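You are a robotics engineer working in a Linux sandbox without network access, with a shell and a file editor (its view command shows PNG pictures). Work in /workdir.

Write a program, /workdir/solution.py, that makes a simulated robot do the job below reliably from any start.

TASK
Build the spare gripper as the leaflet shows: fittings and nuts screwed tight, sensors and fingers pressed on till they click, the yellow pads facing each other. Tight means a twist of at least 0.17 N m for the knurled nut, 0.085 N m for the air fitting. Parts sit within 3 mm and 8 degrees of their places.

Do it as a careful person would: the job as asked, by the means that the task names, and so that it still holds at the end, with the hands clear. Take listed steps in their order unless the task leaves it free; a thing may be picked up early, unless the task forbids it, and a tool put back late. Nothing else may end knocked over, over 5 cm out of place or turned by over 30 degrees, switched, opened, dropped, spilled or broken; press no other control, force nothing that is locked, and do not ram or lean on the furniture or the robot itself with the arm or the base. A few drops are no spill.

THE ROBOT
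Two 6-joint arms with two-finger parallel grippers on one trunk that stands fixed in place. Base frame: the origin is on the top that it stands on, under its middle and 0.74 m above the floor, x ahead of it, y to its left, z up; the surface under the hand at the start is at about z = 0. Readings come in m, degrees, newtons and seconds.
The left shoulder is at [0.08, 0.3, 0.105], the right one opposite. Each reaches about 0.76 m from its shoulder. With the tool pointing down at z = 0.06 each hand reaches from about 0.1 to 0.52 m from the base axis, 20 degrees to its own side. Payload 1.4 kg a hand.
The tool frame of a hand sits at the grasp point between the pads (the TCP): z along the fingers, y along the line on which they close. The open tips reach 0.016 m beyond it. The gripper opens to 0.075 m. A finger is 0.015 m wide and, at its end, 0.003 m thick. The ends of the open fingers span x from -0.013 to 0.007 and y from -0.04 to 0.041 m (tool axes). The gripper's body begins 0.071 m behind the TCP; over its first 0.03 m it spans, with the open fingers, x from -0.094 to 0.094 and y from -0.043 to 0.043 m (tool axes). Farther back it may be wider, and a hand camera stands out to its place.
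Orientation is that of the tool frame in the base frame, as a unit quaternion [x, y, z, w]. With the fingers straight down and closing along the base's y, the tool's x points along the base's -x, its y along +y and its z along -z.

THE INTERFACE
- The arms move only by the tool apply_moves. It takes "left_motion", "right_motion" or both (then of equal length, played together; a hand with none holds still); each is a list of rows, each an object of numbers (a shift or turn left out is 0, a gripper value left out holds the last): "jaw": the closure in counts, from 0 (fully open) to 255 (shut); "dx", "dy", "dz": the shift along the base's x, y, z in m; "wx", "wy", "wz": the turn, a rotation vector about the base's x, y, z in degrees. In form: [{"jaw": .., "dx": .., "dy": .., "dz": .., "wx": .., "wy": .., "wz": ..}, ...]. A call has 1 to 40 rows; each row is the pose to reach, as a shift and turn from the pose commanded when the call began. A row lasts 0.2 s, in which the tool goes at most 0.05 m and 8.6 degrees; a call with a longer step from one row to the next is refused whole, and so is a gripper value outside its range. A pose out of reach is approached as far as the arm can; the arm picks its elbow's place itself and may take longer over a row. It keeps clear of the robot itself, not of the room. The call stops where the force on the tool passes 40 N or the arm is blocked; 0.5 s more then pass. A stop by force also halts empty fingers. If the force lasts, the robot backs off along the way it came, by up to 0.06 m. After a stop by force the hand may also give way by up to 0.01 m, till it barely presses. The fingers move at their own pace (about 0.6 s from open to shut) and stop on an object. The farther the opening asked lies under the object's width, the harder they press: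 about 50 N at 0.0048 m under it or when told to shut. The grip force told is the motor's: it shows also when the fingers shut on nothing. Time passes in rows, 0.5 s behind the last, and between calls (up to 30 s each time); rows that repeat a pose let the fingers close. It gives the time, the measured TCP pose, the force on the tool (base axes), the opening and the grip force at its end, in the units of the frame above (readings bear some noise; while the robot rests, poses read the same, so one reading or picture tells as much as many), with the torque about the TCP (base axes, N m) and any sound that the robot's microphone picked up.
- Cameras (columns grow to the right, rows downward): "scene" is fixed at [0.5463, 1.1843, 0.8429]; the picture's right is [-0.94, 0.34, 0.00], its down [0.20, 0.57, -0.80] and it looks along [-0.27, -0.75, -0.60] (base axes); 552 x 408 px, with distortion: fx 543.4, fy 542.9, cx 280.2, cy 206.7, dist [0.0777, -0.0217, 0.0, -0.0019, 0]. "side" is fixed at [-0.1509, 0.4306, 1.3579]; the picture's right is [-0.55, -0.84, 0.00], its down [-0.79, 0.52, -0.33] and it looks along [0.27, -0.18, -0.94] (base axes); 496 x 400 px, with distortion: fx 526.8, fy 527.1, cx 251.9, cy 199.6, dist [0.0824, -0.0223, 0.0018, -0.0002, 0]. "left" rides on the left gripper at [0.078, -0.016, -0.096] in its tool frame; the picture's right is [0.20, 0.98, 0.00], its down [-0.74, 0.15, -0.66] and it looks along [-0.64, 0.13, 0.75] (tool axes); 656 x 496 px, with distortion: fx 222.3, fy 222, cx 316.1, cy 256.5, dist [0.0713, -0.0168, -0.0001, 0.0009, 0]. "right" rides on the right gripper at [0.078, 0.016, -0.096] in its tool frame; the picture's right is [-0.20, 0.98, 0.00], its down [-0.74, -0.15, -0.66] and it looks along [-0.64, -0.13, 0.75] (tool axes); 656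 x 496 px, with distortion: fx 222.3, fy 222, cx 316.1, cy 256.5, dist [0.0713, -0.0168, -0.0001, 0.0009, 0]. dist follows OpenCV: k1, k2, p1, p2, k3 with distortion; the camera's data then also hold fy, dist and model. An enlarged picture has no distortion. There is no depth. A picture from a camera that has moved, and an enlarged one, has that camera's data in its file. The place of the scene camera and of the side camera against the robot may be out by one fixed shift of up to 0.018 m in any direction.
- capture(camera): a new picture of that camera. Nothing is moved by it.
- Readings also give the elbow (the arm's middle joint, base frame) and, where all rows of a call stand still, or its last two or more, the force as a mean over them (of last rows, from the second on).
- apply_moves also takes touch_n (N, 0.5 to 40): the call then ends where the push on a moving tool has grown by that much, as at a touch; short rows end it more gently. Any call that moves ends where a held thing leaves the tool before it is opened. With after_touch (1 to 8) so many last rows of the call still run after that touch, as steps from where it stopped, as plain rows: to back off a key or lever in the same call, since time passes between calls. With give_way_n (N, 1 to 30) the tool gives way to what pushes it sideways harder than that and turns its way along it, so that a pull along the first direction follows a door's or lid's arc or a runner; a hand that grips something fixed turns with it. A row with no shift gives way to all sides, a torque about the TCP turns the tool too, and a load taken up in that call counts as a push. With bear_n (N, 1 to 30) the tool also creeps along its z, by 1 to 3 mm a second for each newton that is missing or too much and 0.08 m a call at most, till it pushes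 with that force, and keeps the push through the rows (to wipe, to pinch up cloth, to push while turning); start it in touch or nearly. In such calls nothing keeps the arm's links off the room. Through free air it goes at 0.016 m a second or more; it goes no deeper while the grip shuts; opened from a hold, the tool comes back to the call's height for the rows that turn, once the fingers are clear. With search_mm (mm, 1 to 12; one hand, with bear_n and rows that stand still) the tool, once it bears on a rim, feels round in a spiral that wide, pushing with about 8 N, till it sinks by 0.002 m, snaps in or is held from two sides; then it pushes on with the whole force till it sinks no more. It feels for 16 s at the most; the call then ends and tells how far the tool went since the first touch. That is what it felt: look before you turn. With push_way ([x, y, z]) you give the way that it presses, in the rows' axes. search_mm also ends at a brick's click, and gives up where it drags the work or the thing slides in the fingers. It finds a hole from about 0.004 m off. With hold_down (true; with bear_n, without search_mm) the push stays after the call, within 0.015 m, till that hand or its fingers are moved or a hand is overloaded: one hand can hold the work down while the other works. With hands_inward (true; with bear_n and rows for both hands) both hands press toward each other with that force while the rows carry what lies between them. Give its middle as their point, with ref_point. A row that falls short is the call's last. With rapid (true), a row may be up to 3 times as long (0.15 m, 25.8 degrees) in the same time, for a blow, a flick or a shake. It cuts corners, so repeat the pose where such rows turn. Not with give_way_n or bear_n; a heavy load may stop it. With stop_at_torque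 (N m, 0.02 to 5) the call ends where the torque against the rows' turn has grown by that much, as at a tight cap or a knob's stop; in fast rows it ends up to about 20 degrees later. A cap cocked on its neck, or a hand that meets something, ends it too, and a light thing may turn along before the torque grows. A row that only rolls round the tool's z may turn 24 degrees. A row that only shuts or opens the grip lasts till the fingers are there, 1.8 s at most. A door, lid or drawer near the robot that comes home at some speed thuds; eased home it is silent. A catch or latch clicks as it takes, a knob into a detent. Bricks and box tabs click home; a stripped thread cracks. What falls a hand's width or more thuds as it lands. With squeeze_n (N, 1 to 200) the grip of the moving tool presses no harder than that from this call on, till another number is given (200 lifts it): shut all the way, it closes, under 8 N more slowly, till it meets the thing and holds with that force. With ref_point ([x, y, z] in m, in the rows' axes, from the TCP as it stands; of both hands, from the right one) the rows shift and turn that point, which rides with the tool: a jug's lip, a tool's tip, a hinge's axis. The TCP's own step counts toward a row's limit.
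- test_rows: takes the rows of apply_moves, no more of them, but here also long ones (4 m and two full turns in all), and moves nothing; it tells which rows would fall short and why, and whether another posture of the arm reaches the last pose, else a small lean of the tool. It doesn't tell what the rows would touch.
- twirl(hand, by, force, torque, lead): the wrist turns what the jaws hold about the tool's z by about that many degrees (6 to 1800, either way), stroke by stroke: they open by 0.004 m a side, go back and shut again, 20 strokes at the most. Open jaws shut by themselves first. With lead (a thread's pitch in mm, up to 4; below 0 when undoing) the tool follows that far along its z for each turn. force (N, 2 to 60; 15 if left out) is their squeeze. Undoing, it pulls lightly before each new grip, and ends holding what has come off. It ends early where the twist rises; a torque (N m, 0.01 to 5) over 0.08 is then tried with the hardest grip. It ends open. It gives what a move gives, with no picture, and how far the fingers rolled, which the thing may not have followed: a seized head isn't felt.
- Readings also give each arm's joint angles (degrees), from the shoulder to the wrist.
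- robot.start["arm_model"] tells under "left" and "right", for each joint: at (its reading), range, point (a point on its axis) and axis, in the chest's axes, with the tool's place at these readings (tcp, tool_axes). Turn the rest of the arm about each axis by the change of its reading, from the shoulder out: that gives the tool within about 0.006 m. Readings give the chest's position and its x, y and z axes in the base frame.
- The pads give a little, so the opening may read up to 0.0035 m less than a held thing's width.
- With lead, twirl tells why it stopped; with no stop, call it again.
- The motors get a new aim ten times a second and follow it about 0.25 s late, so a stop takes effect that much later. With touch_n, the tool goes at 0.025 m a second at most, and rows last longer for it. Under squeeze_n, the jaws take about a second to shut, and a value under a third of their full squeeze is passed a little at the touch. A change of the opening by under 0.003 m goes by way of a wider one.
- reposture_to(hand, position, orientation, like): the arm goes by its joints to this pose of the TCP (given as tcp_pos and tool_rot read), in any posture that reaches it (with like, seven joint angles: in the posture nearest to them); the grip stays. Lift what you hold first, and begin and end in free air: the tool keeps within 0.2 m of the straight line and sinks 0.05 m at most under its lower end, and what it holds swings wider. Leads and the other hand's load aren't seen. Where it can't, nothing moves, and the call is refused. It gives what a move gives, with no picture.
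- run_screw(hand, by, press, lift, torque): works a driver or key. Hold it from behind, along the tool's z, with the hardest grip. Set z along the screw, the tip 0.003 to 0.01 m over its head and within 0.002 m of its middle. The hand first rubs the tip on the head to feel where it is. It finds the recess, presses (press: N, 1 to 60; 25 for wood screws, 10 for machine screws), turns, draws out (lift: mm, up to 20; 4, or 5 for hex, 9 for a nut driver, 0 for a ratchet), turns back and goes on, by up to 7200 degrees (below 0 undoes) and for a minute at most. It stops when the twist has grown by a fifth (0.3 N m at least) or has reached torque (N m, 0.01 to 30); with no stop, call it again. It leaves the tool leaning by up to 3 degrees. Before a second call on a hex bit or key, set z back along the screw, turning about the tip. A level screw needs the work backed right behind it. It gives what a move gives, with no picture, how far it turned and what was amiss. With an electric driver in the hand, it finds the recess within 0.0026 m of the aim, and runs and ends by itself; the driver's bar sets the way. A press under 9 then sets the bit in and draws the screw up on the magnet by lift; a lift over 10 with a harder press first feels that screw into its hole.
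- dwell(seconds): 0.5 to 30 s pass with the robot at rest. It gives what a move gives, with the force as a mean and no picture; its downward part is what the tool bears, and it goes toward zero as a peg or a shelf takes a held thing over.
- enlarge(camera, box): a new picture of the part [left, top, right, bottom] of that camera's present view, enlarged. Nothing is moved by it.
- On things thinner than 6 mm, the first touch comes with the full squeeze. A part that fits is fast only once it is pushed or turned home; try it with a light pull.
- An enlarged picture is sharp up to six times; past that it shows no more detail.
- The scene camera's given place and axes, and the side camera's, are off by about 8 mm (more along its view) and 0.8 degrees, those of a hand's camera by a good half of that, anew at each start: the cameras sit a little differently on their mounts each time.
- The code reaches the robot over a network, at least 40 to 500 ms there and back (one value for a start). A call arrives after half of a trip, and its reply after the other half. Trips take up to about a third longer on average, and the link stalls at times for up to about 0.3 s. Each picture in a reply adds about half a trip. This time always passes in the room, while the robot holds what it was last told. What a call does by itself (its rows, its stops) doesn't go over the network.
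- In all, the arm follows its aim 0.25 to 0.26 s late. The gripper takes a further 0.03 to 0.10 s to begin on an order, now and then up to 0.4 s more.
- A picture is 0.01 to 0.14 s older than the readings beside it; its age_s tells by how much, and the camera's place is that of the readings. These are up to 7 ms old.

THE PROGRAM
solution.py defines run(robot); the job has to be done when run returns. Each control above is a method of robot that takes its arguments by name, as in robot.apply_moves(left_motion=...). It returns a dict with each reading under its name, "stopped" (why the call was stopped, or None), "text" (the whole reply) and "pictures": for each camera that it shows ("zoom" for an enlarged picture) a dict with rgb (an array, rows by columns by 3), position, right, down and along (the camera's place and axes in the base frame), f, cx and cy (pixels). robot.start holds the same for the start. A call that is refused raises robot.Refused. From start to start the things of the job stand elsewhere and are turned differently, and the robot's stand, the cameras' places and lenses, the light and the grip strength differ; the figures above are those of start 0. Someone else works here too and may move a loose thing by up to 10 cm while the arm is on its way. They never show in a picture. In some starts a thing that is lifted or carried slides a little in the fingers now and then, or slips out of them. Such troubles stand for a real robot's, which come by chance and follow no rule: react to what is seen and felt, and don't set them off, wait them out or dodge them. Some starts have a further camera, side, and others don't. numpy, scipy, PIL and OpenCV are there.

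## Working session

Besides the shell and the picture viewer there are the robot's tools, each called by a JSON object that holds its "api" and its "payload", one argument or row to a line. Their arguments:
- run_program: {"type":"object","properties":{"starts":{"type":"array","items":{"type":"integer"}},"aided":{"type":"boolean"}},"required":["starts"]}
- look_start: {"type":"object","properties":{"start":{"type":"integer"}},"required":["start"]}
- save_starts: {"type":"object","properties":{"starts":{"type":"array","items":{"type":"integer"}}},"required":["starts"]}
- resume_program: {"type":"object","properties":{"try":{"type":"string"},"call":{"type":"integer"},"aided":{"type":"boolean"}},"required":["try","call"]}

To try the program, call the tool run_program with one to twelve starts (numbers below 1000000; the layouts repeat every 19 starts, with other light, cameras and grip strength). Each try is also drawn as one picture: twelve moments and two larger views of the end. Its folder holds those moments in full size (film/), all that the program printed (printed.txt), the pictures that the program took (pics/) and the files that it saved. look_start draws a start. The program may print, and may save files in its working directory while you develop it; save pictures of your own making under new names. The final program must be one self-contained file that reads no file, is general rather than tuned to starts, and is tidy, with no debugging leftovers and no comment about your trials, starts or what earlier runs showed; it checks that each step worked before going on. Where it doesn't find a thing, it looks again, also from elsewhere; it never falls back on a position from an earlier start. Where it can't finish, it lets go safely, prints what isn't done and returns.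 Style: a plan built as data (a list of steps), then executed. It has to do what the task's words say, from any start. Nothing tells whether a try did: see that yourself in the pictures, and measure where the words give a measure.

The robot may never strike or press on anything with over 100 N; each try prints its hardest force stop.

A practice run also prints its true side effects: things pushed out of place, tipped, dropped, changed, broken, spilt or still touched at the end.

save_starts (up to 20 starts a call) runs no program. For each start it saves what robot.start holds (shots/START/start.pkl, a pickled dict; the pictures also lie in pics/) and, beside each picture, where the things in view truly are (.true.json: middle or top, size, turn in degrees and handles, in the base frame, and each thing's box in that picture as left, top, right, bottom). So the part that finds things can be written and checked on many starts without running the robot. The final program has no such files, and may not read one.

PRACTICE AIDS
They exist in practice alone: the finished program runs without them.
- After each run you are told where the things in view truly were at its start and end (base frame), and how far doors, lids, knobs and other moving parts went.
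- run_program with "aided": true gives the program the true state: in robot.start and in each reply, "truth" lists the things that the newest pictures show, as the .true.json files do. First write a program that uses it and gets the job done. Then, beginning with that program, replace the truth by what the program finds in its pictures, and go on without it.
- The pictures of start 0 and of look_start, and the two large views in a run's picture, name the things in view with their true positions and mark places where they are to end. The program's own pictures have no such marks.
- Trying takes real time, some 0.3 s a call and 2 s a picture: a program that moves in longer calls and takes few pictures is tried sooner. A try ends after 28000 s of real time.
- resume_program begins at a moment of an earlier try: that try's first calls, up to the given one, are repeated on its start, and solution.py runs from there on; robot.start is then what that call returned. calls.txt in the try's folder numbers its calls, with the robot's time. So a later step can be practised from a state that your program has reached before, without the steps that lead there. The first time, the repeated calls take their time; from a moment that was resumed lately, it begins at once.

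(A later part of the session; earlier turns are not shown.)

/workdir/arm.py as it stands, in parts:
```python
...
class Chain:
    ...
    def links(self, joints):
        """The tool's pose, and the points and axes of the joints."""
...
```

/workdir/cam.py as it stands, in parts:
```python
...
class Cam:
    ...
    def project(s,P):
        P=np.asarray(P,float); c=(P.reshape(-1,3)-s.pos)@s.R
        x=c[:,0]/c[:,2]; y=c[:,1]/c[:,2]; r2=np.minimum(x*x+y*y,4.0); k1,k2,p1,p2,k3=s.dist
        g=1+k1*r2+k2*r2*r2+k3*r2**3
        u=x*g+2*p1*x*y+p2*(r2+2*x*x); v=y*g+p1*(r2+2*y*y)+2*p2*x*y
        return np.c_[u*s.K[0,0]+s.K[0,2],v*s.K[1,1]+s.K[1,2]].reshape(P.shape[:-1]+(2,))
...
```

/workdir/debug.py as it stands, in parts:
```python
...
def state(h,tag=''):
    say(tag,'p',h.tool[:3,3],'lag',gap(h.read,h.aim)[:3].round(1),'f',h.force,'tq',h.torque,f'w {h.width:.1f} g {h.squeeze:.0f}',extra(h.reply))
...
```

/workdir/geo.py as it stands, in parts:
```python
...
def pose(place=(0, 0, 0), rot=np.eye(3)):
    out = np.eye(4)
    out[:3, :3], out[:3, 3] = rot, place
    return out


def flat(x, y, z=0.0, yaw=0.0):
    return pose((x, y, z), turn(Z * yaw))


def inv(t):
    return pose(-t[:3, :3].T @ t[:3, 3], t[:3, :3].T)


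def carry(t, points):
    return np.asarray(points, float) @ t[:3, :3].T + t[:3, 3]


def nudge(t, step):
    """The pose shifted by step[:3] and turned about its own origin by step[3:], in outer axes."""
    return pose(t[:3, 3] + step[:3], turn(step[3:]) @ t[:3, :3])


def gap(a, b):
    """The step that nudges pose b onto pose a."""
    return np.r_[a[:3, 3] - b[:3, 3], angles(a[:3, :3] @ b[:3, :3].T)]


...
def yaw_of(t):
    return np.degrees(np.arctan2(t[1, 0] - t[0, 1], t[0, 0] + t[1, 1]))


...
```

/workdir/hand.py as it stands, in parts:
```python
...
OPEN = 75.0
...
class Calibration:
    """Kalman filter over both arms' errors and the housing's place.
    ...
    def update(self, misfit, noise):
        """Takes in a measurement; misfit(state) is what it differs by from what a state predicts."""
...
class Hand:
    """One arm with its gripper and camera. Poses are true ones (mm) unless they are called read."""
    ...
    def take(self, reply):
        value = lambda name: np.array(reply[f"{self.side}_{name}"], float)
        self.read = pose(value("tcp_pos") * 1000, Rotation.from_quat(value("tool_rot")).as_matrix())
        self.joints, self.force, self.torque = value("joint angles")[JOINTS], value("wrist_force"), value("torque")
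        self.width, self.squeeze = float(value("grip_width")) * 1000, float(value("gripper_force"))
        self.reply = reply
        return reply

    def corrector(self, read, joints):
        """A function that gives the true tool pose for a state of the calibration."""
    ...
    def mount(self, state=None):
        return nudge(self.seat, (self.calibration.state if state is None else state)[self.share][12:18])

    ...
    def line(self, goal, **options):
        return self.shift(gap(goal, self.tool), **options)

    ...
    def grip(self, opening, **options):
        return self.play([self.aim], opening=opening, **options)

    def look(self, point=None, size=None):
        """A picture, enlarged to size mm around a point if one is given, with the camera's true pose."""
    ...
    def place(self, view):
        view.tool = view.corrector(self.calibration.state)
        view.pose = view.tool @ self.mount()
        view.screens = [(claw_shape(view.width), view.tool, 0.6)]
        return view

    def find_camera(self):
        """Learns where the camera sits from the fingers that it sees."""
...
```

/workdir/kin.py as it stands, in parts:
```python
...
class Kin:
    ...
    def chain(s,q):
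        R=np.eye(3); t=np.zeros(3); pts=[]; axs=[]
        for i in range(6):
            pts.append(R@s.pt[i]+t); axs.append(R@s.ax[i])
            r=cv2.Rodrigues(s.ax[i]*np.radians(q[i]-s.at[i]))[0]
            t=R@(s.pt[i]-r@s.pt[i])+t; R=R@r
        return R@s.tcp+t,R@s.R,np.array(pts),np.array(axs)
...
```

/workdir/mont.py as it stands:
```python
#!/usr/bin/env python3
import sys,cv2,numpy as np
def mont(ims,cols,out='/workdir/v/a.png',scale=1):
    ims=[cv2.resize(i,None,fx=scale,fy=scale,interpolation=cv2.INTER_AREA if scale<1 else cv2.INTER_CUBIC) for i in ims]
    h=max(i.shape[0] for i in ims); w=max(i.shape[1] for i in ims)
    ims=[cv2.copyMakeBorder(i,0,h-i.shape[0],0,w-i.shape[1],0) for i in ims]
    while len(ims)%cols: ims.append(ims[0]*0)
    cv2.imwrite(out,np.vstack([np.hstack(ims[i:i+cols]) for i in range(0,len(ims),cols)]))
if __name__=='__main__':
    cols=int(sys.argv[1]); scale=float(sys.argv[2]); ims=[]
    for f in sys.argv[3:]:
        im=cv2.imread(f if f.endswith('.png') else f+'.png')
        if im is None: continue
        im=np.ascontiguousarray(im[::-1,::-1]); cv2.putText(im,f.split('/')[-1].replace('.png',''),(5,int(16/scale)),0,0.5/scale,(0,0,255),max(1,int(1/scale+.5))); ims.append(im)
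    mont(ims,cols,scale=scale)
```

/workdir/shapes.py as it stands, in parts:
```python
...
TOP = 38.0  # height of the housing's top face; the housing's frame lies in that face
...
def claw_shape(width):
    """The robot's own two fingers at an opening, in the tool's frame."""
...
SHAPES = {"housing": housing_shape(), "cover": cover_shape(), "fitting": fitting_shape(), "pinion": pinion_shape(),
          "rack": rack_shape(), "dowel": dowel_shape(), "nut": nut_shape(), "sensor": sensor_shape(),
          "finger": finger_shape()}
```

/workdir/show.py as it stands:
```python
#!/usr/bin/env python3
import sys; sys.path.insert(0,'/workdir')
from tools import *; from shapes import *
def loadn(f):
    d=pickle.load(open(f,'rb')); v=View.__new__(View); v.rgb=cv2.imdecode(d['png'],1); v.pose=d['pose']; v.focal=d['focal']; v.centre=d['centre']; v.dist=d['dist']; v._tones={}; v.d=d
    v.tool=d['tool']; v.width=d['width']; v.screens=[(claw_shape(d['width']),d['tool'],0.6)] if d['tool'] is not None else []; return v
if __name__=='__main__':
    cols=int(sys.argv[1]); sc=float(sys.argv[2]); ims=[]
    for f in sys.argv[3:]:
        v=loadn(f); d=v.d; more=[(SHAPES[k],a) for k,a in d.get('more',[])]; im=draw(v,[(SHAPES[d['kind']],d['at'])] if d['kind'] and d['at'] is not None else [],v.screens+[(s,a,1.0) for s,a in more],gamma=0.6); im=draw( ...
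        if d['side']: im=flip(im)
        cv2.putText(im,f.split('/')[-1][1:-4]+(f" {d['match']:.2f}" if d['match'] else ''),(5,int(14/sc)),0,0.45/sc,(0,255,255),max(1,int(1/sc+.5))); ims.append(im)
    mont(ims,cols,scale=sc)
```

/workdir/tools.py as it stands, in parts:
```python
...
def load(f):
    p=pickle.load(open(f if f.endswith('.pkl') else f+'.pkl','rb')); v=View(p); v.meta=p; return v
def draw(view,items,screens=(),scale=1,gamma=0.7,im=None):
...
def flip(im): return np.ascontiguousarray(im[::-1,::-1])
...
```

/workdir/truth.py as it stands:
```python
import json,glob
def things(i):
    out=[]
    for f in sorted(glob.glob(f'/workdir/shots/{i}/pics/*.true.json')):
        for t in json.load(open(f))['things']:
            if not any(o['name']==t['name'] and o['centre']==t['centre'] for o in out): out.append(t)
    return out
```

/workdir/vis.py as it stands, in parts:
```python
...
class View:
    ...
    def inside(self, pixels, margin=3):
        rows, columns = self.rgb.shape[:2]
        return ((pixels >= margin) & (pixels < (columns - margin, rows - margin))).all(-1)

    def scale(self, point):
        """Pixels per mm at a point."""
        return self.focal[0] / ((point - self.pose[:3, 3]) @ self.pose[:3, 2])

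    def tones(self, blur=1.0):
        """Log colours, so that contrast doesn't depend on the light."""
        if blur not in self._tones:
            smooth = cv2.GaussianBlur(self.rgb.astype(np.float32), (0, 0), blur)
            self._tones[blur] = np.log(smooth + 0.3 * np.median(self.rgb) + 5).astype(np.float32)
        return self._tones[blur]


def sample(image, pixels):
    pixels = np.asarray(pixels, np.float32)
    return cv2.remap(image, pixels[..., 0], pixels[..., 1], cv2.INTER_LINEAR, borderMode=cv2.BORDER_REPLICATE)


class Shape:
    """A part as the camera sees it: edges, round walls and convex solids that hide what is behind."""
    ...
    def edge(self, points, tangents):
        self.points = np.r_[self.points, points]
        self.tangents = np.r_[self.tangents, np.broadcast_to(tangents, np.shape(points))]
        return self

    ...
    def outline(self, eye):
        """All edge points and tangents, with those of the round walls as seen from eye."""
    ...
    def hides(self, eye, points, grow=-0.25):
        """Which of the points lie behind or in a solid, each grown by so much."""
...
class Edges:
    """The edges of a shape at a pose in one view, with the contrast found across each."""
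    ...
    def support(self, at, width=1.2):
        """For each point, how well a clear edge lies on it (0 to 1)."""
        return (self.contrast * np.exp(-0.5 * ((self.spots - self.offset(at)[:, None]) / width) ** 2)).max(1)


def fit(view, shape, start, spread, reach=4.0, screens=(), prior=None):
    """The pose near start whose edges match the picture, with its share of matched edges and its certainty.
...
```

View /workdir/v/a.png

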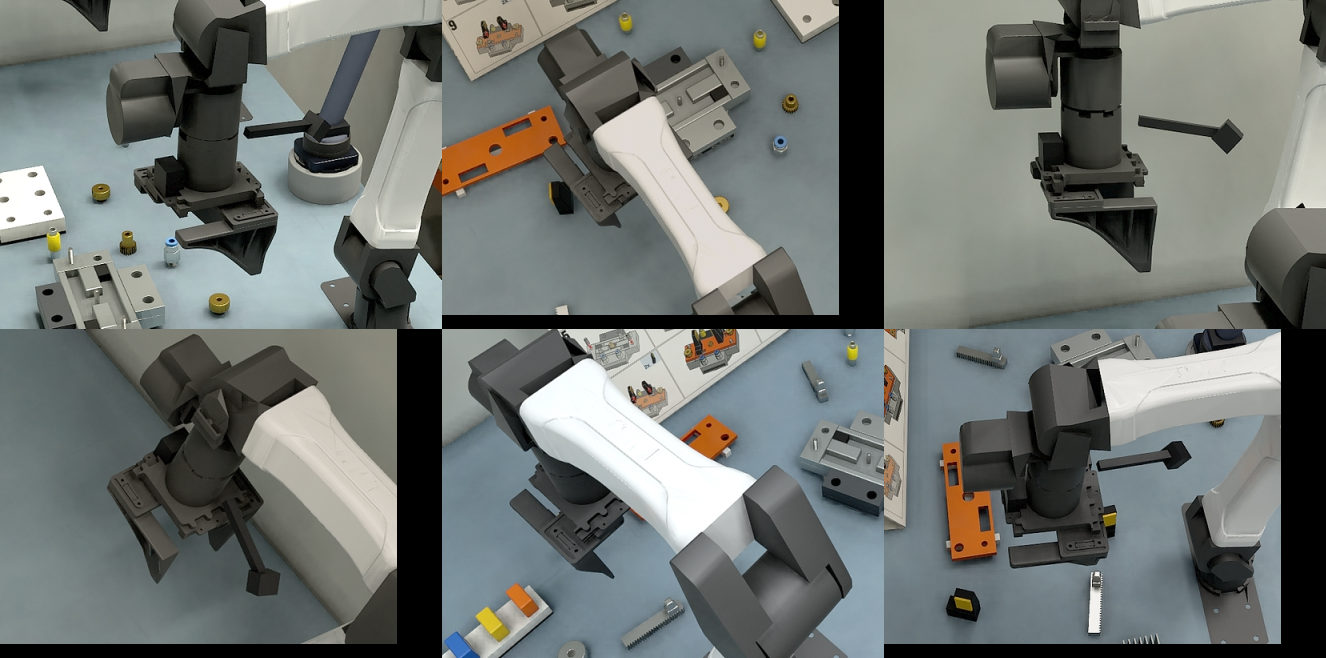

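```bash
cd /workdir && cat > geo1.py <<'E'
import glob,pickle
from show import *
from hand import *
d=pickle.load(open('shots/0/start.pkl','rb'))
class R: start=d
hs={s:Hand(R,s,Calibration()) for s in('left','right')}
ims=[]
def box(im,v,T,b,col,sc):
    c=np.array([(x,y,z) for x in b[0:2] for y in b[2:4] for z in b[4:6]],float); p=(v.project(carry(T,c))*sc).astype(int)
    for i in range(8):
        for j in range(i):
            if bin(i^j).count('1')==1: cv2.line(im,tuple(p[i]),tuple(p[j]),col,1)
for f in [sorted(glob.glob('runs/019_start0/n*geo*'))[i] for i in(0,2)]+sorted(glob.glob('runs/019_start8/n*geo*'))[1:2]+sorted(glob.glob('runs/019_start8/n*geo*'))[2:3]:
    v=loadn(f); sc=1.4; im=draw(v,[],scale=sc); T=v.d['hand']; side='left' if 'left' in f else 'right'; k=1 if side=='left' else -1
    _,pts,ax=hs[side].chain.links(v.d['joints']); print(carry(inv(T),pts).round(0))
    e=Edges(v,claw_shape(75),T,3)
    for p in e.pixels*sc: cv2.circle(im,tuple(p.astype(int)),0,(0,255,255),1)
    box(im,v,T,(-94,7,-50,50,-100,-52),(0,255,0),sc)
    box(im,v,T,(72,104,-16*k-16,-16*k+16,-124,-92),(0,0,255),sc)
    box(im,v,T,(-145,-70,-33,33,-215,-135),(255,0,0),sc)
    box(im,v,T,(-74,-14,-30,30,-200,-100),(255,0,255),sc)
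    for p in v.project(pts)*sc: cv2.circle(im,tuple(p.astype(int)),4,(0,255,255),1)
    ims.append(im)
mont(ims,2,scale=1)
E
python3 geo1.py
```

```text
[[ 184.    0.   86.]
 [ 161.    0.   47.]
 [ 207.    2. -213.]
 [ -44.    0. -240.]
 [ -84.   -1. -166.]
 [ -44.   -0. -131.]]
[[ 181.   -1.   85.]
 [ 158.   -0.   46.]
 [ 207.   -0. -214.]
 [ -44.   -0. -241.]
 [ -84.   -0. -167.]
 [ -44.   -0. -131.]]
[[ 182.   -0.   84.]
 [ 159.    0.   45.]
 [ 207.    3. -215.]
 [ -44.    1. -241.]
 [ -84.   -0. -167.]
 [ -44.    0. -131.]]
[[ 180.    0.   86.]
 [ 157.    0.   47.]
 [ 207.   -3. -213.]
 [ -44.   -0. -240.]
 [ -84.    1. -166.]
 [ -44.    0. -131.]]
```

View /workdir/v/a.png

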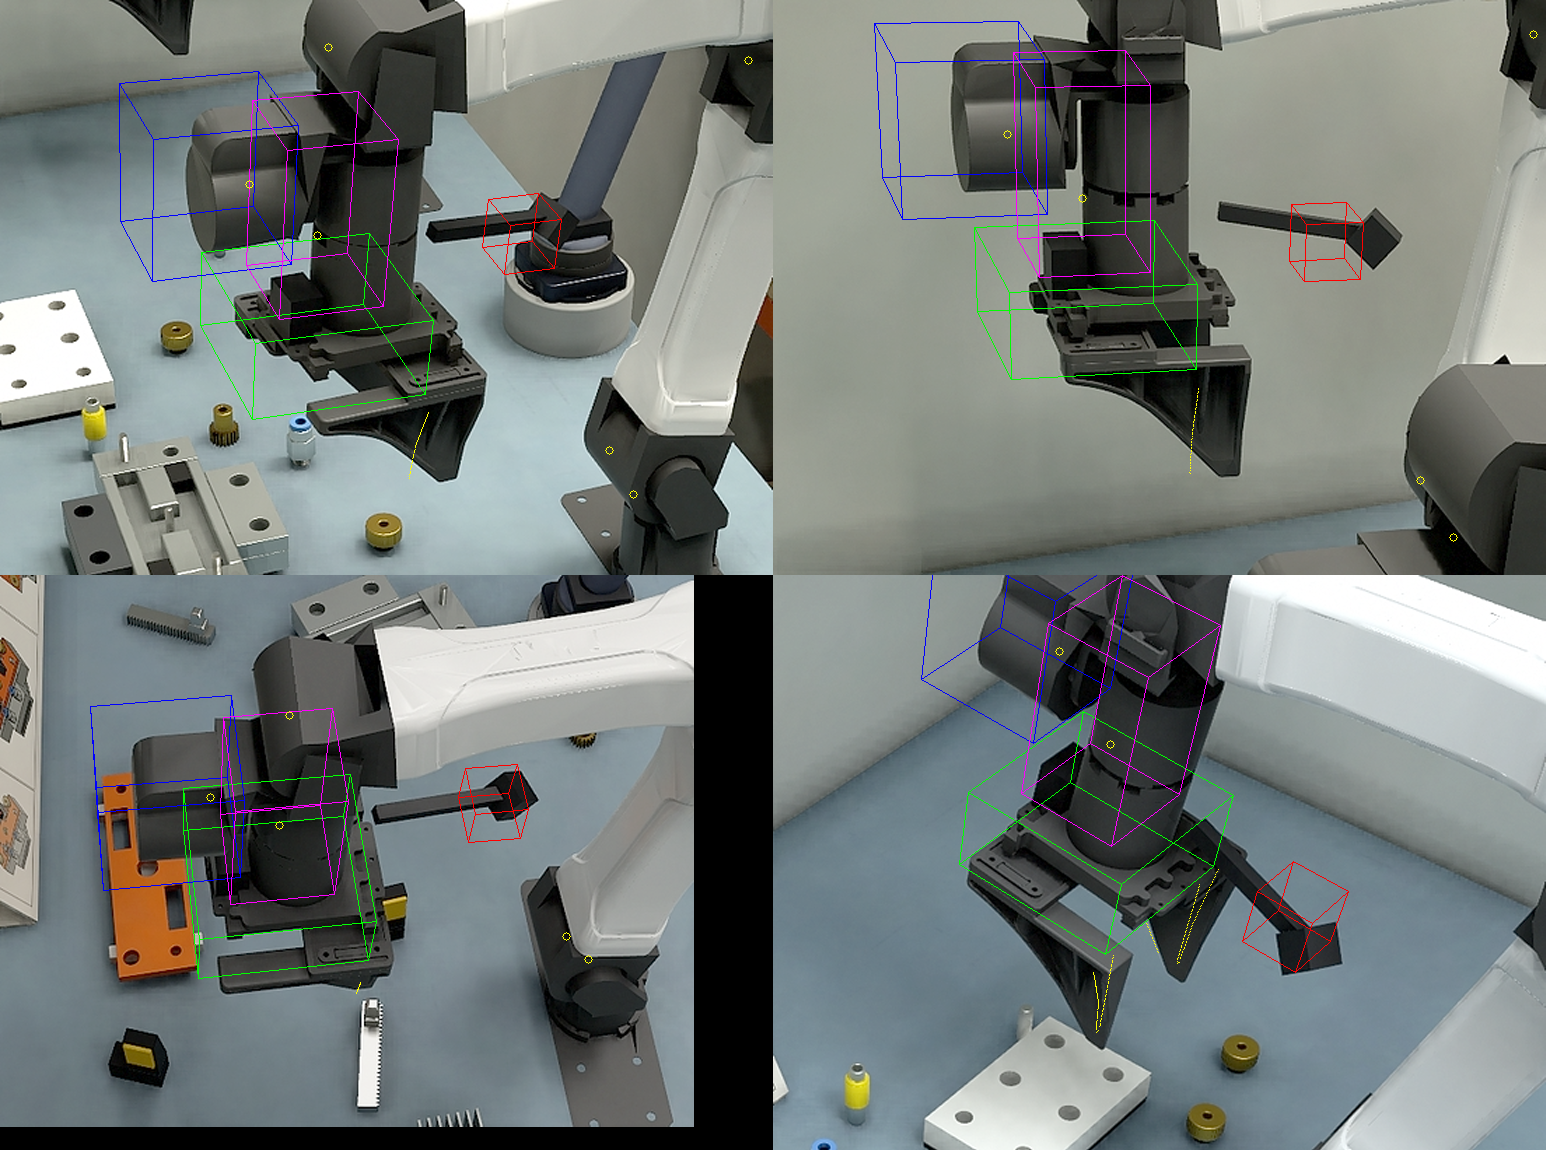

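```bash
cd /workdir
cat > replay.py <<'E'
import pickle,glob,builtins
import numpy as np,cv2
np.set_printoptions(precision=2,suppress=True,linewidth=200)
builtins.note=lambda *a,**k:None
builtins.say=print
from hand import *
from truth import things
from mont import mont
from tools import draw,flip
NAMES={'gripper housing':'housing','pinion':'pinion','gripper cover':'cover','toothed jaw':'rack','dowel pin':'dowel','gripper finger':'finger','knurled nut':'nut','air fitting':'fitting','jaw sensor':'sensor'}
def true_things(i):
    out=[]
    for t in things(i%19):
        if t['name'] in NAMES:
            k=NAMES[t['name']]; at=flat(t['centre'][0]*1000,t['centre'][1]*1000,t['foot_top_z'][0]*1000,t['yaw'])
            out.append((k,at@flat(0,2.5,TOP) if k=='housing' else at,t['tilt']))
    return out
def unpack(r): return {**r,'pictures':{k:{**p,'rgb':cv2.imdecode(p['png'],1)} for k,p in r['pictures'].items()}}
class Replay:
    def __init__(s,i):
        d=pickle.load(open(sorted(glob.glob(f'/workdir/runs/*_start{i}/survey.pkl'))[-1],'rb')); s.start=unpack(d['start']); s.log=d['log']; s.i=0
    def __getattr__(s,name):
        def call(**kw):
            n,k,r=s.log[s.i]; s.i+=1; assert n==name,(n,name); return unpack(r)
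        return call
def survey(i):
    """hands, calibration and views as the program has them after the survey"""
    R=Replay(i); cal=Calibration(); hands={s:Hand(R,s,cal) for s in('left','right')}; views=[]
    for s,h in hands.items():
        for j in range(7):
            while R.log[R.i][0]=='apply_moves' and (j or R.log[R.i+1][0]=='apply_moves' and R.log[R.i+2][0]=='apply_moves'): h.take(R.apply_moves())
            if j==0:
                if R.log[R.i+1][0]=='apply_moves': h.take(R.apply_moves())
                h.aim=h.read; h.find_camera(); h.grip(OPEN)
            views.append(h.look(np.zeros(3),100))
    return hands,cal,views
E
cat > t1.py <<'E'
from replay import *
import sys,time
ims=[]
for i in range(19):
    t=time.time(); hands,cal,views=survey(i); T=true_things(i); out=[]
    for v in views:
        e=[]
        for k,at,tilt in T:
            if k in('sensor','nut','fitting','housing','cover') and v.inside(v.project(at[:3,3]),20) and (at[:3,3]-v.pose[:3,3])@v.pose[:3,2]>0:
                a,m,c=fit(v,SHAPES[k],at,(10,10,.1,.1,.1,2),10,v.screens)
                if m>.6: e.append(gap(a,at)[:2])
        out.append(np.median(e,0).round(0) if e else None)
    print(i,round(time.time()-t,1),cal.state[12:15],cal.state[33:36],*out)
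    ims.append(flip(draw(views[1],[],gamma=1)))
mont(ims,5,scale=0.42)
E
python3 t1.py
```

```text
0 3.0 [-3.52 -4.88 -4.59] [-4.85  0.96  1.93] [2. 2.] [ 3. -0.] None None [ 9. -2.] None [-3. -3.] [7. 9.] None None [ 5. 13.] None None None
1 4.1 [ 1.9  -4.24 -1.55] [ 1.4  -1.9   0.39] None None None [9. 1.] None None None [0. 7.] [ 7. 13.] None [ 2. 16.] [ 4. -1.] [4. 4.] [2. 6.]
2 3.2 [  5.54  -4.39 -10.43] [-2.93 -5.16  2.36] [ 2. -2.] [ 1. -3.] [-1. -9.] [ 1. -6.] None None [ 1. -6.] [-8.  1.] [-3. -3.] [ 1. -1.] [-0. -4.] [-3. -4.] [-3.  1.] [-2.  2.]
3 3.1 [-1.34 -2.62  0.63] [-1.8  -0.14 -5.87] None None None None None None None None None None None None None [ 9. -0.]
4 3.0 [-8.14 -4.81 13.19] [ 1.19 -0.14  0.5 ] None None None None None None None [-5. -8.] None [-10.  -7.] None [-11.  -2.] [-11. -17.] [-10.  -9.]
5 3.3 [ 3.27 -4.07  0.98] [  5.08   1.45 -10.31] [9. 6.] [4. 4.] [  7. -14.] [ 4. -6.] [3. 2.] None [ 8. -6.] None None None None None None None
6 3.2 [-2.94 -2.97  1.15] [ 6.89 -3.3   0.45] [ 3. -1.] [ 5. -2.] [  4. -14.] [ 7. -3.] None None [-0. -0.] [-2.  1.] None None None [-6. -2.] [-5. -3.] [-5. -4.]
7 3.3 [-2.19 -0.07 -2.54] [ 3.22  3.2  -2.29] None None None None None None None None None [ 4. 12.] None None None None
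8 3.2 [-0.57 -0.21  1.06] [-0.89 -2.63 -2.06] None None [  5. -12.] None None None [-2.  7.] None None None None [-11. -11.] [-5.  3.] [-5. -1.]
9 3.9 [ 4.55 -0.02 -7.92] [-3.3  -1.03 -1.4 ] [-1. -2.] [2. 1.] [4. 1.] [3. 6.] [-1.  4.] None [-2.  4.] [-3. -3.] [ 2. -4.] [ 4. -3.] [ 4. -4.] [ 2. -5.] None [-1.  1.]
10 3.3 [-1.06  2.64  3.13] [-3.6  -4.36  2.76] None [ 7. -6.] None None [ 7. -4.] None [-0.  1.] None None None None None None None
11 3.5 [ 7.68 -1.65 -5.1 ] [-2.16 -0.49 -5.22] [-6. -6.] [-1. -1.] [ 2. -3.] [1. 5.] None None [ 7. -5.] None [-0. -9.] None [ 5. -7.] None None None
12 3.6 [-2.34  2.68 -6.36] [ 0.69  0.3  -1.47] [ 3. -5.] [-4.  2.] [3. 4.] [ 6. -2.] [-3.  1.] None [-2.  1.] None None None [6. 8.] None None None
13 4.5 [ 3.22  1.8  -0.28] [-1.12 -5.01  7.03] [ 7. -6.] [ 6. -5.] [-3.  5.] [2. 1.] [4. 2.] None [-3.  5.] [10. -5.] [-3. -0.] [3. 2.] [10.  2.] None [  6. -11.] [ 5. -3.]
14 5.4 [ 5.27 -2.77 -8.29] [-1.03  3.25 -0.17] None None None None [12.  2.] [10.  7.] [15. -1.] None None None None None None None
15 4.3 [-1.32 -2.88  0.31] [ 0.8   1.44 -2.49] None None None None None None None [-5.  1.] None [-10.  -2.] None [4. 0.] [ 1. -5.] [-8. -3.]
16 4.9 [ 5.08 -0.74  1.05] [-1.74 -5.53 -2.51] None None None [  9. -18.] None None None None None [ 4. -6.] [-4. -1.] None None [15. -9.]
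17 5.2 [ 4.49  6.59 -5.02] [ 3.05 -0.45 -9.39] [-0.  4.] [5. 6.] None [5. 8.] [2. 6.] [-1.  4.] [-0.  4.] None None None None None None None
18 4.2 [-4.42  1.81 -0.56] [ 7.35  4.02 -5.95] None None None None None None None [6. 4.] [4. 9.] [1. 7.] [8. 6.] [ 6. -1.] [ 7. -7.] [13.  7.]
```

View /workdir/v/a.png

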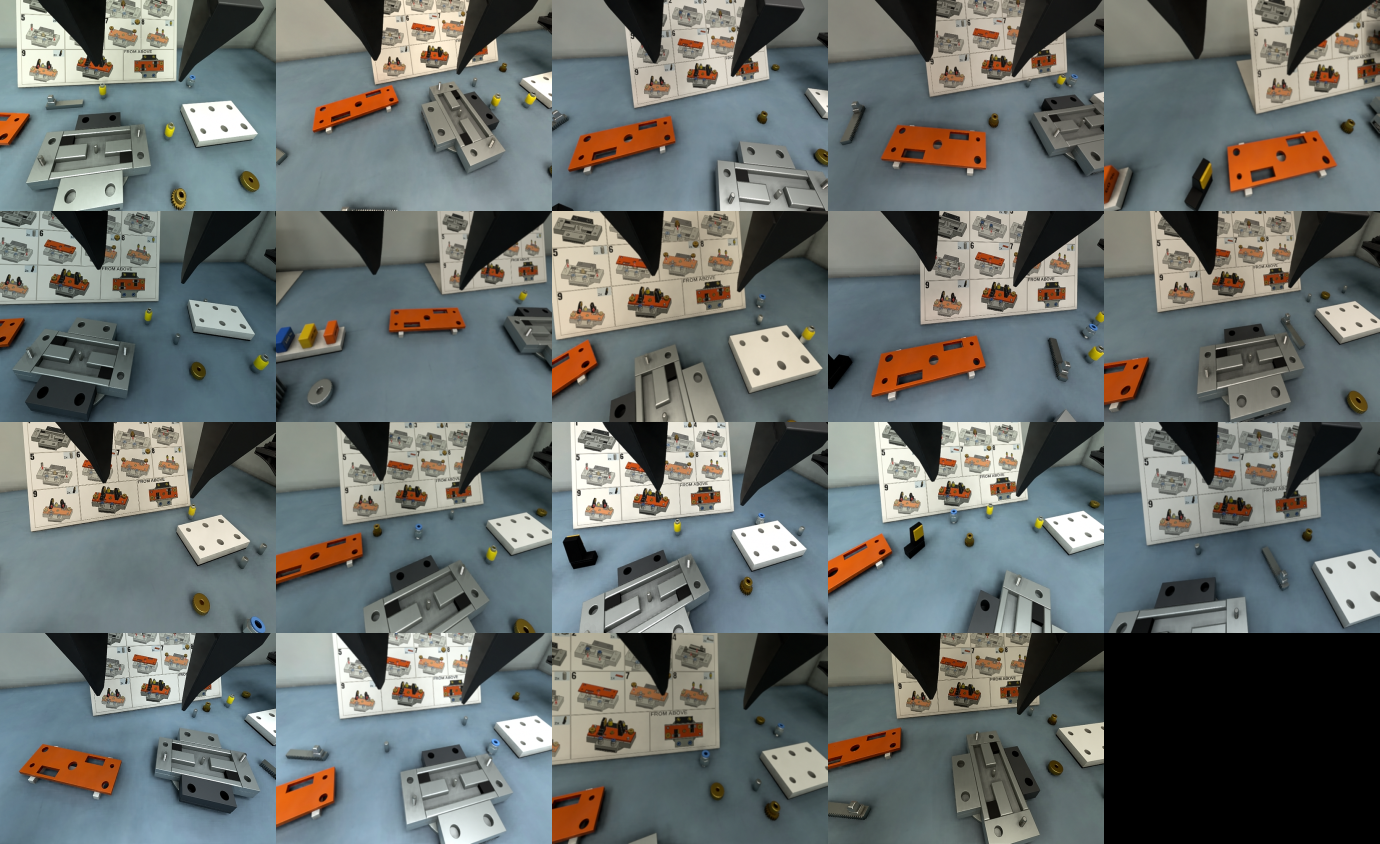

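```bash
cd /workdir && cat > t2.py <<'E'
# truth-driven calibration of the recorded surveys -> cache of true view poses
from replay import *
import sys,time
def search(view,shape,start,spread,reach,screens,span=9,step=3):
    blur=view.scale(start[:3,3])*step/2
    starts=[nudge(start,np.r_[a,b,0,0,0,0]) for a in np.arange(-span,span+.1,step) for b in np.arange(-span,span+.1,step)]
    def sc(at):
        e=Edges(view,shape,at,2*blur+1,screens,blur=2.0); return -e.support(at,blur).mean() if len(e.points)>10 else 0
    starts.sort(key=sc)
    return max((fit(view,shape,at,spread,reach,screens) for at in starts[:3]),key=lambda r:r[1])
for i in map(int,sys.argv[1:]):
    t=time.time(); hands,cal,views=survey(i); T=true_things(i); H=[a for k,a,_ in T if k=='housing'][0]; cal.state[-3:]=H[0,3],H[1,3],yaw_of(H); cal.spread[-3:,-3:]=np.eye(3)*.2
    for rnd in(0,1):
      for v in views:
        for k,at,tilt in T:
            v.hand.place(v)
            if tilt==0 and (k in('housing','cover'))==(rnd==0) and v.inside(v.project(at[:3,3]),20) and 0<(at[:3,3]-v.pose[:3,3])@v.pose[:3,2]<420:
                a,m,c=search(v,SHAPES[k],at,(10,10,8,2,2,2) if rnd==0 else (3,3,2,.1,.1,1),4,v.screens,*((15,5) if rnd==0 else (3,3)))
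                if m>.5:
                    rel=inv(v.pose)@a; noise=np.linalg.inv(c)*9+np.diag([.7,.7,.7,.3,.3,.5] if rnd==0 else [1,1,1,99,99,99])**2
                    cal.update(lambda s:gap(v.corrector(s)@v.hand.mount(s)@rel,at),noise)
    for v in views: v.hand.place(v)
    pickle.dump([v.pose for v in views],open(f'v/poses{i}.pk','wb')); print(i,round(time.time()-t),cal.state[:12],cal.state[21:33],flush=True)
E
export OMP_NUM_THREADS=1; python3 t2.py 0 2 4 6 8 10 12 14 16 18 > v/a.txt & python3 t2.py 1 3 5 7 9 11 13 15 17 > v/b.txt; wait; cat v/a.txt v/b.txt | cut -c1-200 | head -8
cat > t3.py <<'E'
from replay import *
import matplotlib; matplotlib.use('Agg')
E
python3 t3.py
```

```text
0 12 [-0.24  0.17 -0.04  1.2  -0.39  5.02  3.34  2.99 -0.56  0.35 -0.04 -0.02] [-0.36  0.56  0.14  0.86 -0.14  1.26  3.52 -2.48 -0.32 -0.47 -0.6  -0.04]
2 11 [ 0.08  0.92 -0.12 -0.05  0.37  1.24  0.27  1.22 -1.05 -0.08 -1.09 -0.02] [ 0.    0.97 -0.05 -1.23 -0.18  0.95 -4.7  -1.43 -1.91 -0.06 -0.91 -0.01]
4 9 [ 0.    0.    0.    0.    0.    0.    0.    0.    0.   -0.24 -0.4   0.  ] [ -0.05   0.23  -0.39  -2.81  -0.68   4.19 -13.37  -4.58  -2.32  -0.26  -0.45  -0.03]
6 9 [-0.25  0.04  0.14 -0.13 -0.23  0.11 -1.27  0.01 -1.47  0.28 -0.68  0.03] [-0.04  0.44 -0.17 -2.05 -0.06 -2.98 -8.86  2.35 -1.24  0.1  -0.44 -0.  ]
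8 10 [-0.91  0.45  0.36  0.08 -2.75  0.32  1.68  2.1  -1.19  0.33 -0.9   0.09] [ -0.26   0.37  -0.53  -2.74  -0.21   0.41 -14.07  -0.13  -2.03  -0.    -0.28   0.01]
10 10 [-0.    0.04  0.26 -1.24 -0.62 -4.75 -4.66 -1.23 -2.3   0.21 -0.83  0.05] [-0.6  -0.72  0.34  0.72 -0.73 -0.4   4.06  3.76  0.08  0.18 -1.34 -0.07]
12 11 [-0.17  0.76  0.17 -1.45  0.2  -2.28 -5.79 -1.83 -1.4   0.15 -1.03  0.04] [-0.59  0.62  0.76  1.01 -0.7   1.63  4.82 -0.16 -0.83 -0.02 -0.99 -0.06]
14 9 [ 0.1   0.32  0.69  2.24  0.54  1.47 11.69 -0.01 -0.64  0.28 -0.85 -0.05] [ 0.    0.    0.    0.    0.    0.    0.    0.    0.    0.25 -0.77  0.  ]Traceback (most recent call last):
  File "/workdir/t3.py", line 2, in <module>
    import matplotlib; matplotlib.use('Agg')
    ^^^^^^^^^^^^^^^^^
ModuleNotFoundError: No module named 'matplotlib'
```

```bash
cd /workdir && cat v/a.txt v/b.txt | cut -c1-200 | tail -11; cat > t3.py <<'E'
# per-view camera pose from the true things (resection), for studying the error model
from replay import *
import sys,time
def score(v,T,blur):
    tot=0
    for k,at,tilt in T:
        e=Edges(v,SHAPES[k],at,2*blur+1,v.screens,blur=2.0)
        if len(e.points)>10: tot+=(e.support(at,blur).mean()-.15)*min(len(e.points),150)**.5
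    return tot
for i in map(int,sys.argv[1:]):
    hands,cal,views=survey(i); T=true_things(i); out=[]
    for j,v in enumerate(views):
        vis=[(k,at,t) for k,at,t in T if t==0 and v.inside(v.project(at[:3,3]),-40) and 60<(at[:3,3]-v.pose[:3,3])@v.pose[:3,2]<450]
        if len(vis)<3: out.append(None); continue
        # one composite shape in the world
        S=Shape()
        for k,at,_ in vis:
            p,t=SHAPES[k].outline(carry(inv(at),v.pose[:3,3])); keep=~SHAPES[k].hides(carry(inv(at),v.pose[:3,3]),p); keep&=~v.screens[0][0].hides(carry(inv(v.tool),v.pose[:3,3]),carry(inv(v.tool)@at,p),.6)
            keep&=np.arange(len(p))%(2 if k not in('housing','cover') else 1)==0
            S.edge(carry(inv(v.tool)@at,p[keep]),t[keep]@(inv(v.tool)@at)[:3,:3].T)
        c=np.mean([a[:3,3] for _,a,_ in vis],0); O=inv(v.tool)@pose(c); S.points=carry(inv(O),S.points); S.tangents=S.tangents@O[:3,:3]; at0=pose(c)
        starts=[nudge(at0,np.r_[a,b,0,0,0,y]) for a in range(-20,21,5) for b in range(-20,21,5) for y in(-5,-2.5,0,2.5,5)]
        e=Edges(v,S,at0,3); 
        g=cv2.GaussianBlur(v.tones(1.5),(0,0),.5); gx=cv2.Sobel(g,-1,1,0); gy=cv2.Sobel(g,-1,0,1)
        def sc(at):
            px=v.project(carry(at,e.points))[None]; a=sample(gx,px)[0]*e.normals[:,:1]+sample(gy,px)[0]*e.normals[:,1:]; return -np.minimum(np.abs(a).mean(1),.5).mean()
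        starts.sort(key=sc)
        at,m,cert=max((fit(v,S,a,(10,10,10,3,3,3),5) for a in starts[:8]),key=lambda r:r[1])
        out.append(dict(match=m,cert=cert,at=at,c=c,pose=at0@inv(at)@v.pose,guess=v.pose,n=len(vis),mount=v.hand.mount(),read=None))
    pickle.dump(out,open(f'v/res{i}.pk','wb')); print(i,[o and round(o['match'],2) for o in out],flush=True)
E
export OMP_NUM_THREADS=1; python3 t3.py 0 2 4 6 8 10 12 14 16 18 > v/a.txt & python3 t3.py 1 3 5 7 9 11 13 15 17 > v/b.txt; wait; cat v/a.txt v/b.txt
```

```text
16 12 [-0.15 -0.03  0.46  2.15 -0.01 -0.46  9.99 -0.98 -1.31  0.18 -0.36  0.02] [ 0.26  0.22  0.84  0.73  0.25 -5.02  6.52  1.8  -1.79  0.03 -0.97 -0.02]
18 11 [-0.57  1.91 -0.84  1.47  1.68  1.4  -4.17 -7.13 -0.12 -0.56  0.55  0.01] [-0.07 -0.23  0.33  0.32  0.33 -1.23  1.88  0.38 -2.23 -0.55 -0.38 -0.03]
1 12 [ 0.27  0.41  0.89  1.91  0.53 -2.76 11.91 -0.8  -0.77  0.32 -1.09  0.04] [-0.43  0.43  0.45  0.58  0.52  1.92  3.13 -0.2  -0.28  0.22 -0.69 -0.03]
3 12 [-0.42  0.32  0.36  3.02 -0.8  -2.08 11.88  1.41 -0.24  0.11 -0.28  0.13] [-0.1   0.7   0.75  1.83 -0.75 -0.39 11.01 -2.26 -0.92 -0.08 -1.06 -0.03]
5 10 [-0.51  0.5   0.34 -0.79 -1.77  2.49 -0.3   5.18 -1.78  0.23 -1.16  0.03] [ 0.    0.    0.    0.    0.    0.    0.    0.    0.    0.21 -1.04  0.  ]
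7 10 [ 0.44  0.67  0.58  1.72  2.46  1.72  9.44 -1.64 -1.56  0.15 -1.14 -0.06] [ 0.    0.    0.    0.    0.    0.    0.    0.    0.    0.14 -1.02  0.  ]
9 12 [-0.15  0.87  0.27 -1.27 -0.46 -1.94 -2.01 -0.13 -0.8   0.07 -1.18  0.01] [-0.33  0.13  0.65 -1.24 -1.05 -0.59 -2.17 -1.6  -1.36 -0.06 -0.62 -0.01]
11 12 [ 0.33  0.16 -0.25 -1.66  1.26 -2.02 -8.2  -1.65 -1.68  0.11 -0.61 -0.02] [-0.49  0.38  0.28 -2.36 -1.76 -4.34 -7.74  0.17 -0.87 -0.39 -0.63  0.02]
13 11 [-0.16  0.54  0.12 -0.66  0.24 -2.74 -1.59 -1.72 -1.49  0.24 -0.68  0.03] [-0.2  -0.09  0.39  0.37 -0.77 -2.83  1.98  0.82 -1.87 -0.29 -0.62 -0.06]
15 12 [-0.07  0.64  0.91  2.95 -0.98 -1.02 15.39  3.54 -0.44  0.57 -0.91  0.06] [ 0.02  0.81  0.15 -0.77  0.6  -2.85 -1.28  2.59 -1.41  0.13 -1.07 -0.01]
17 10 [-0.28  0.98 -0.11 -0.95 -1.26 -0.74 -4.58  0.83 -1.95  0.28 -1.47  0.02] [ 0.52 -0.31  0.26 -2.11 -0.94  4.98 -4.84 -1.2  -1.72  0.09 -1.3   0.02]
0 [0.72, 0.69, 0.26, 0.62, 0.73, 0.7, 0.65, None, 0.63, 0.54, 0.52, None, None, 0.63]
2 [0.78, 0.75, 0.71, 0.69, 0.74, None, 0.7, 0.68, 0.77, 0.75, 0.7, 0.63, 0.6, 0.66]
4 [None, 0.66, 0.3, 0.45, None, None, 0.67, 0.72, 0.73, 0.74, 0.6, 0.47, 0.6, 0.66]
6 [None, 0.69, 0.68, 0.67, None, None, None, 0.67, 0.72, 0.74, 0.69, 0.63, 0.67, 0.67]
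8 [None, 0.74, 0.72, 0.65, None, None, 0.73, 0.54, 0.64, 0.68, 0.63, 0.54, 0.59, 0.58]
10 [None, 0.69, 0.67, 0.69, 0.79, 0.75, 0.72, None, 0.6, 0.61, 0.51, None, None, 0.55]
12 [0.73, 0.67, 0.62, 0.66, 0.69, 0.73, 0.65, None, 0.63, 0.51, 0.5, None, None, 0.56]
14 [None, 0.47, 0.45, 0.62, None, 0.6, 0.7, None, 0.42, 0.52, 0.46, None, None, None]
16 [0.73, 0.6, 0.35, 0.39, 0.67, 0.75, 0.47, 0.39, 0.39, 0.63, 0.5, None, None, 0.58]
18 [0.58, 0.42, 0.21, 0.34, 0.78, 0.77, 0.37, 0.71, 0.43, 0.64, 0.46, None, None, 0.63]
1 [None, 0.41, 0.39, 0.36, None, None, 0.49, 0.7, 0.64, 0.38, 0.48, 0.67, None, 0.58]
3 [0.44, 0.3, 0.29, 0.38, None, None, 0.46, 0.56, 0.61, 0.39, 0.54, None, None, 0.75]
5 [0.71, 0.7, 0.61, 0.68, 0.76, 0.67, 0.69, None, 0.34, 0.46, 0.48, None, None, 0.49]
7 [0.74, 0.54, 0.41, 0.53, 0.72, 0.64, 0.6, 0.58, 0.35, 0.56, 0.39, None, None, 0.46]
9 [0.77, 0.69, 0.69, 0.64, None, None, 0.74, 0.65, 0.71, 0.71, 0.67, 0.67, None, 0.65]
11 [0.68, 0.68, 0.65, 0.59, 0.73, 0.63, 0.65, 0.75, 0.74, 0.31, 0.61, None, None, 0.63]
13 [0.69, 0.69, 0.64, 0.68, 0.74, None, 0.74, 0.7, 0.55, 0.69, 0.6, None, None, 0.67]
15 [None, 0.36, 0.29, 0.36, None, None, 0.5, 0.58, 0.56, 0.58, 0.53, 0.64, None, 0.54]
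17 [None, 0.61, 0.62, 0.64, 0.68, 0.69, 0.66, None, 0.62, 0.58, 0.35, None, None, 0.6]
```

```bash
cd /workdir && cat > t4.py <<'E'
from replay import *
ims=[]
for i,j in [(15,1),(3,1),(18,1),(16,3)]:
    hands,cal,views=survey(i); T=true_things(i); v=views[j]; r=pickle.load(open(f'v/res{i}.pk','rb'))[j]; print(gap(r['pose'],v.pose))
    ims.append(flip(draw(v,[(SHAPES[k],at) for k,at,_ in T],v.screens)))
mont(ims,2)
E
python3 t4.py
```

```text
[-6.97 22.43 -1.33 -0.31  1.92 -1.14]
[-21.34  28.58 -12.14  -0.89  -2.16  -2.61]
[ 0.7  12.62  5.8   0.5   3.3   2.21]
[ 4.85 12.59  6.38  0.01  2.35 -0.42]
```

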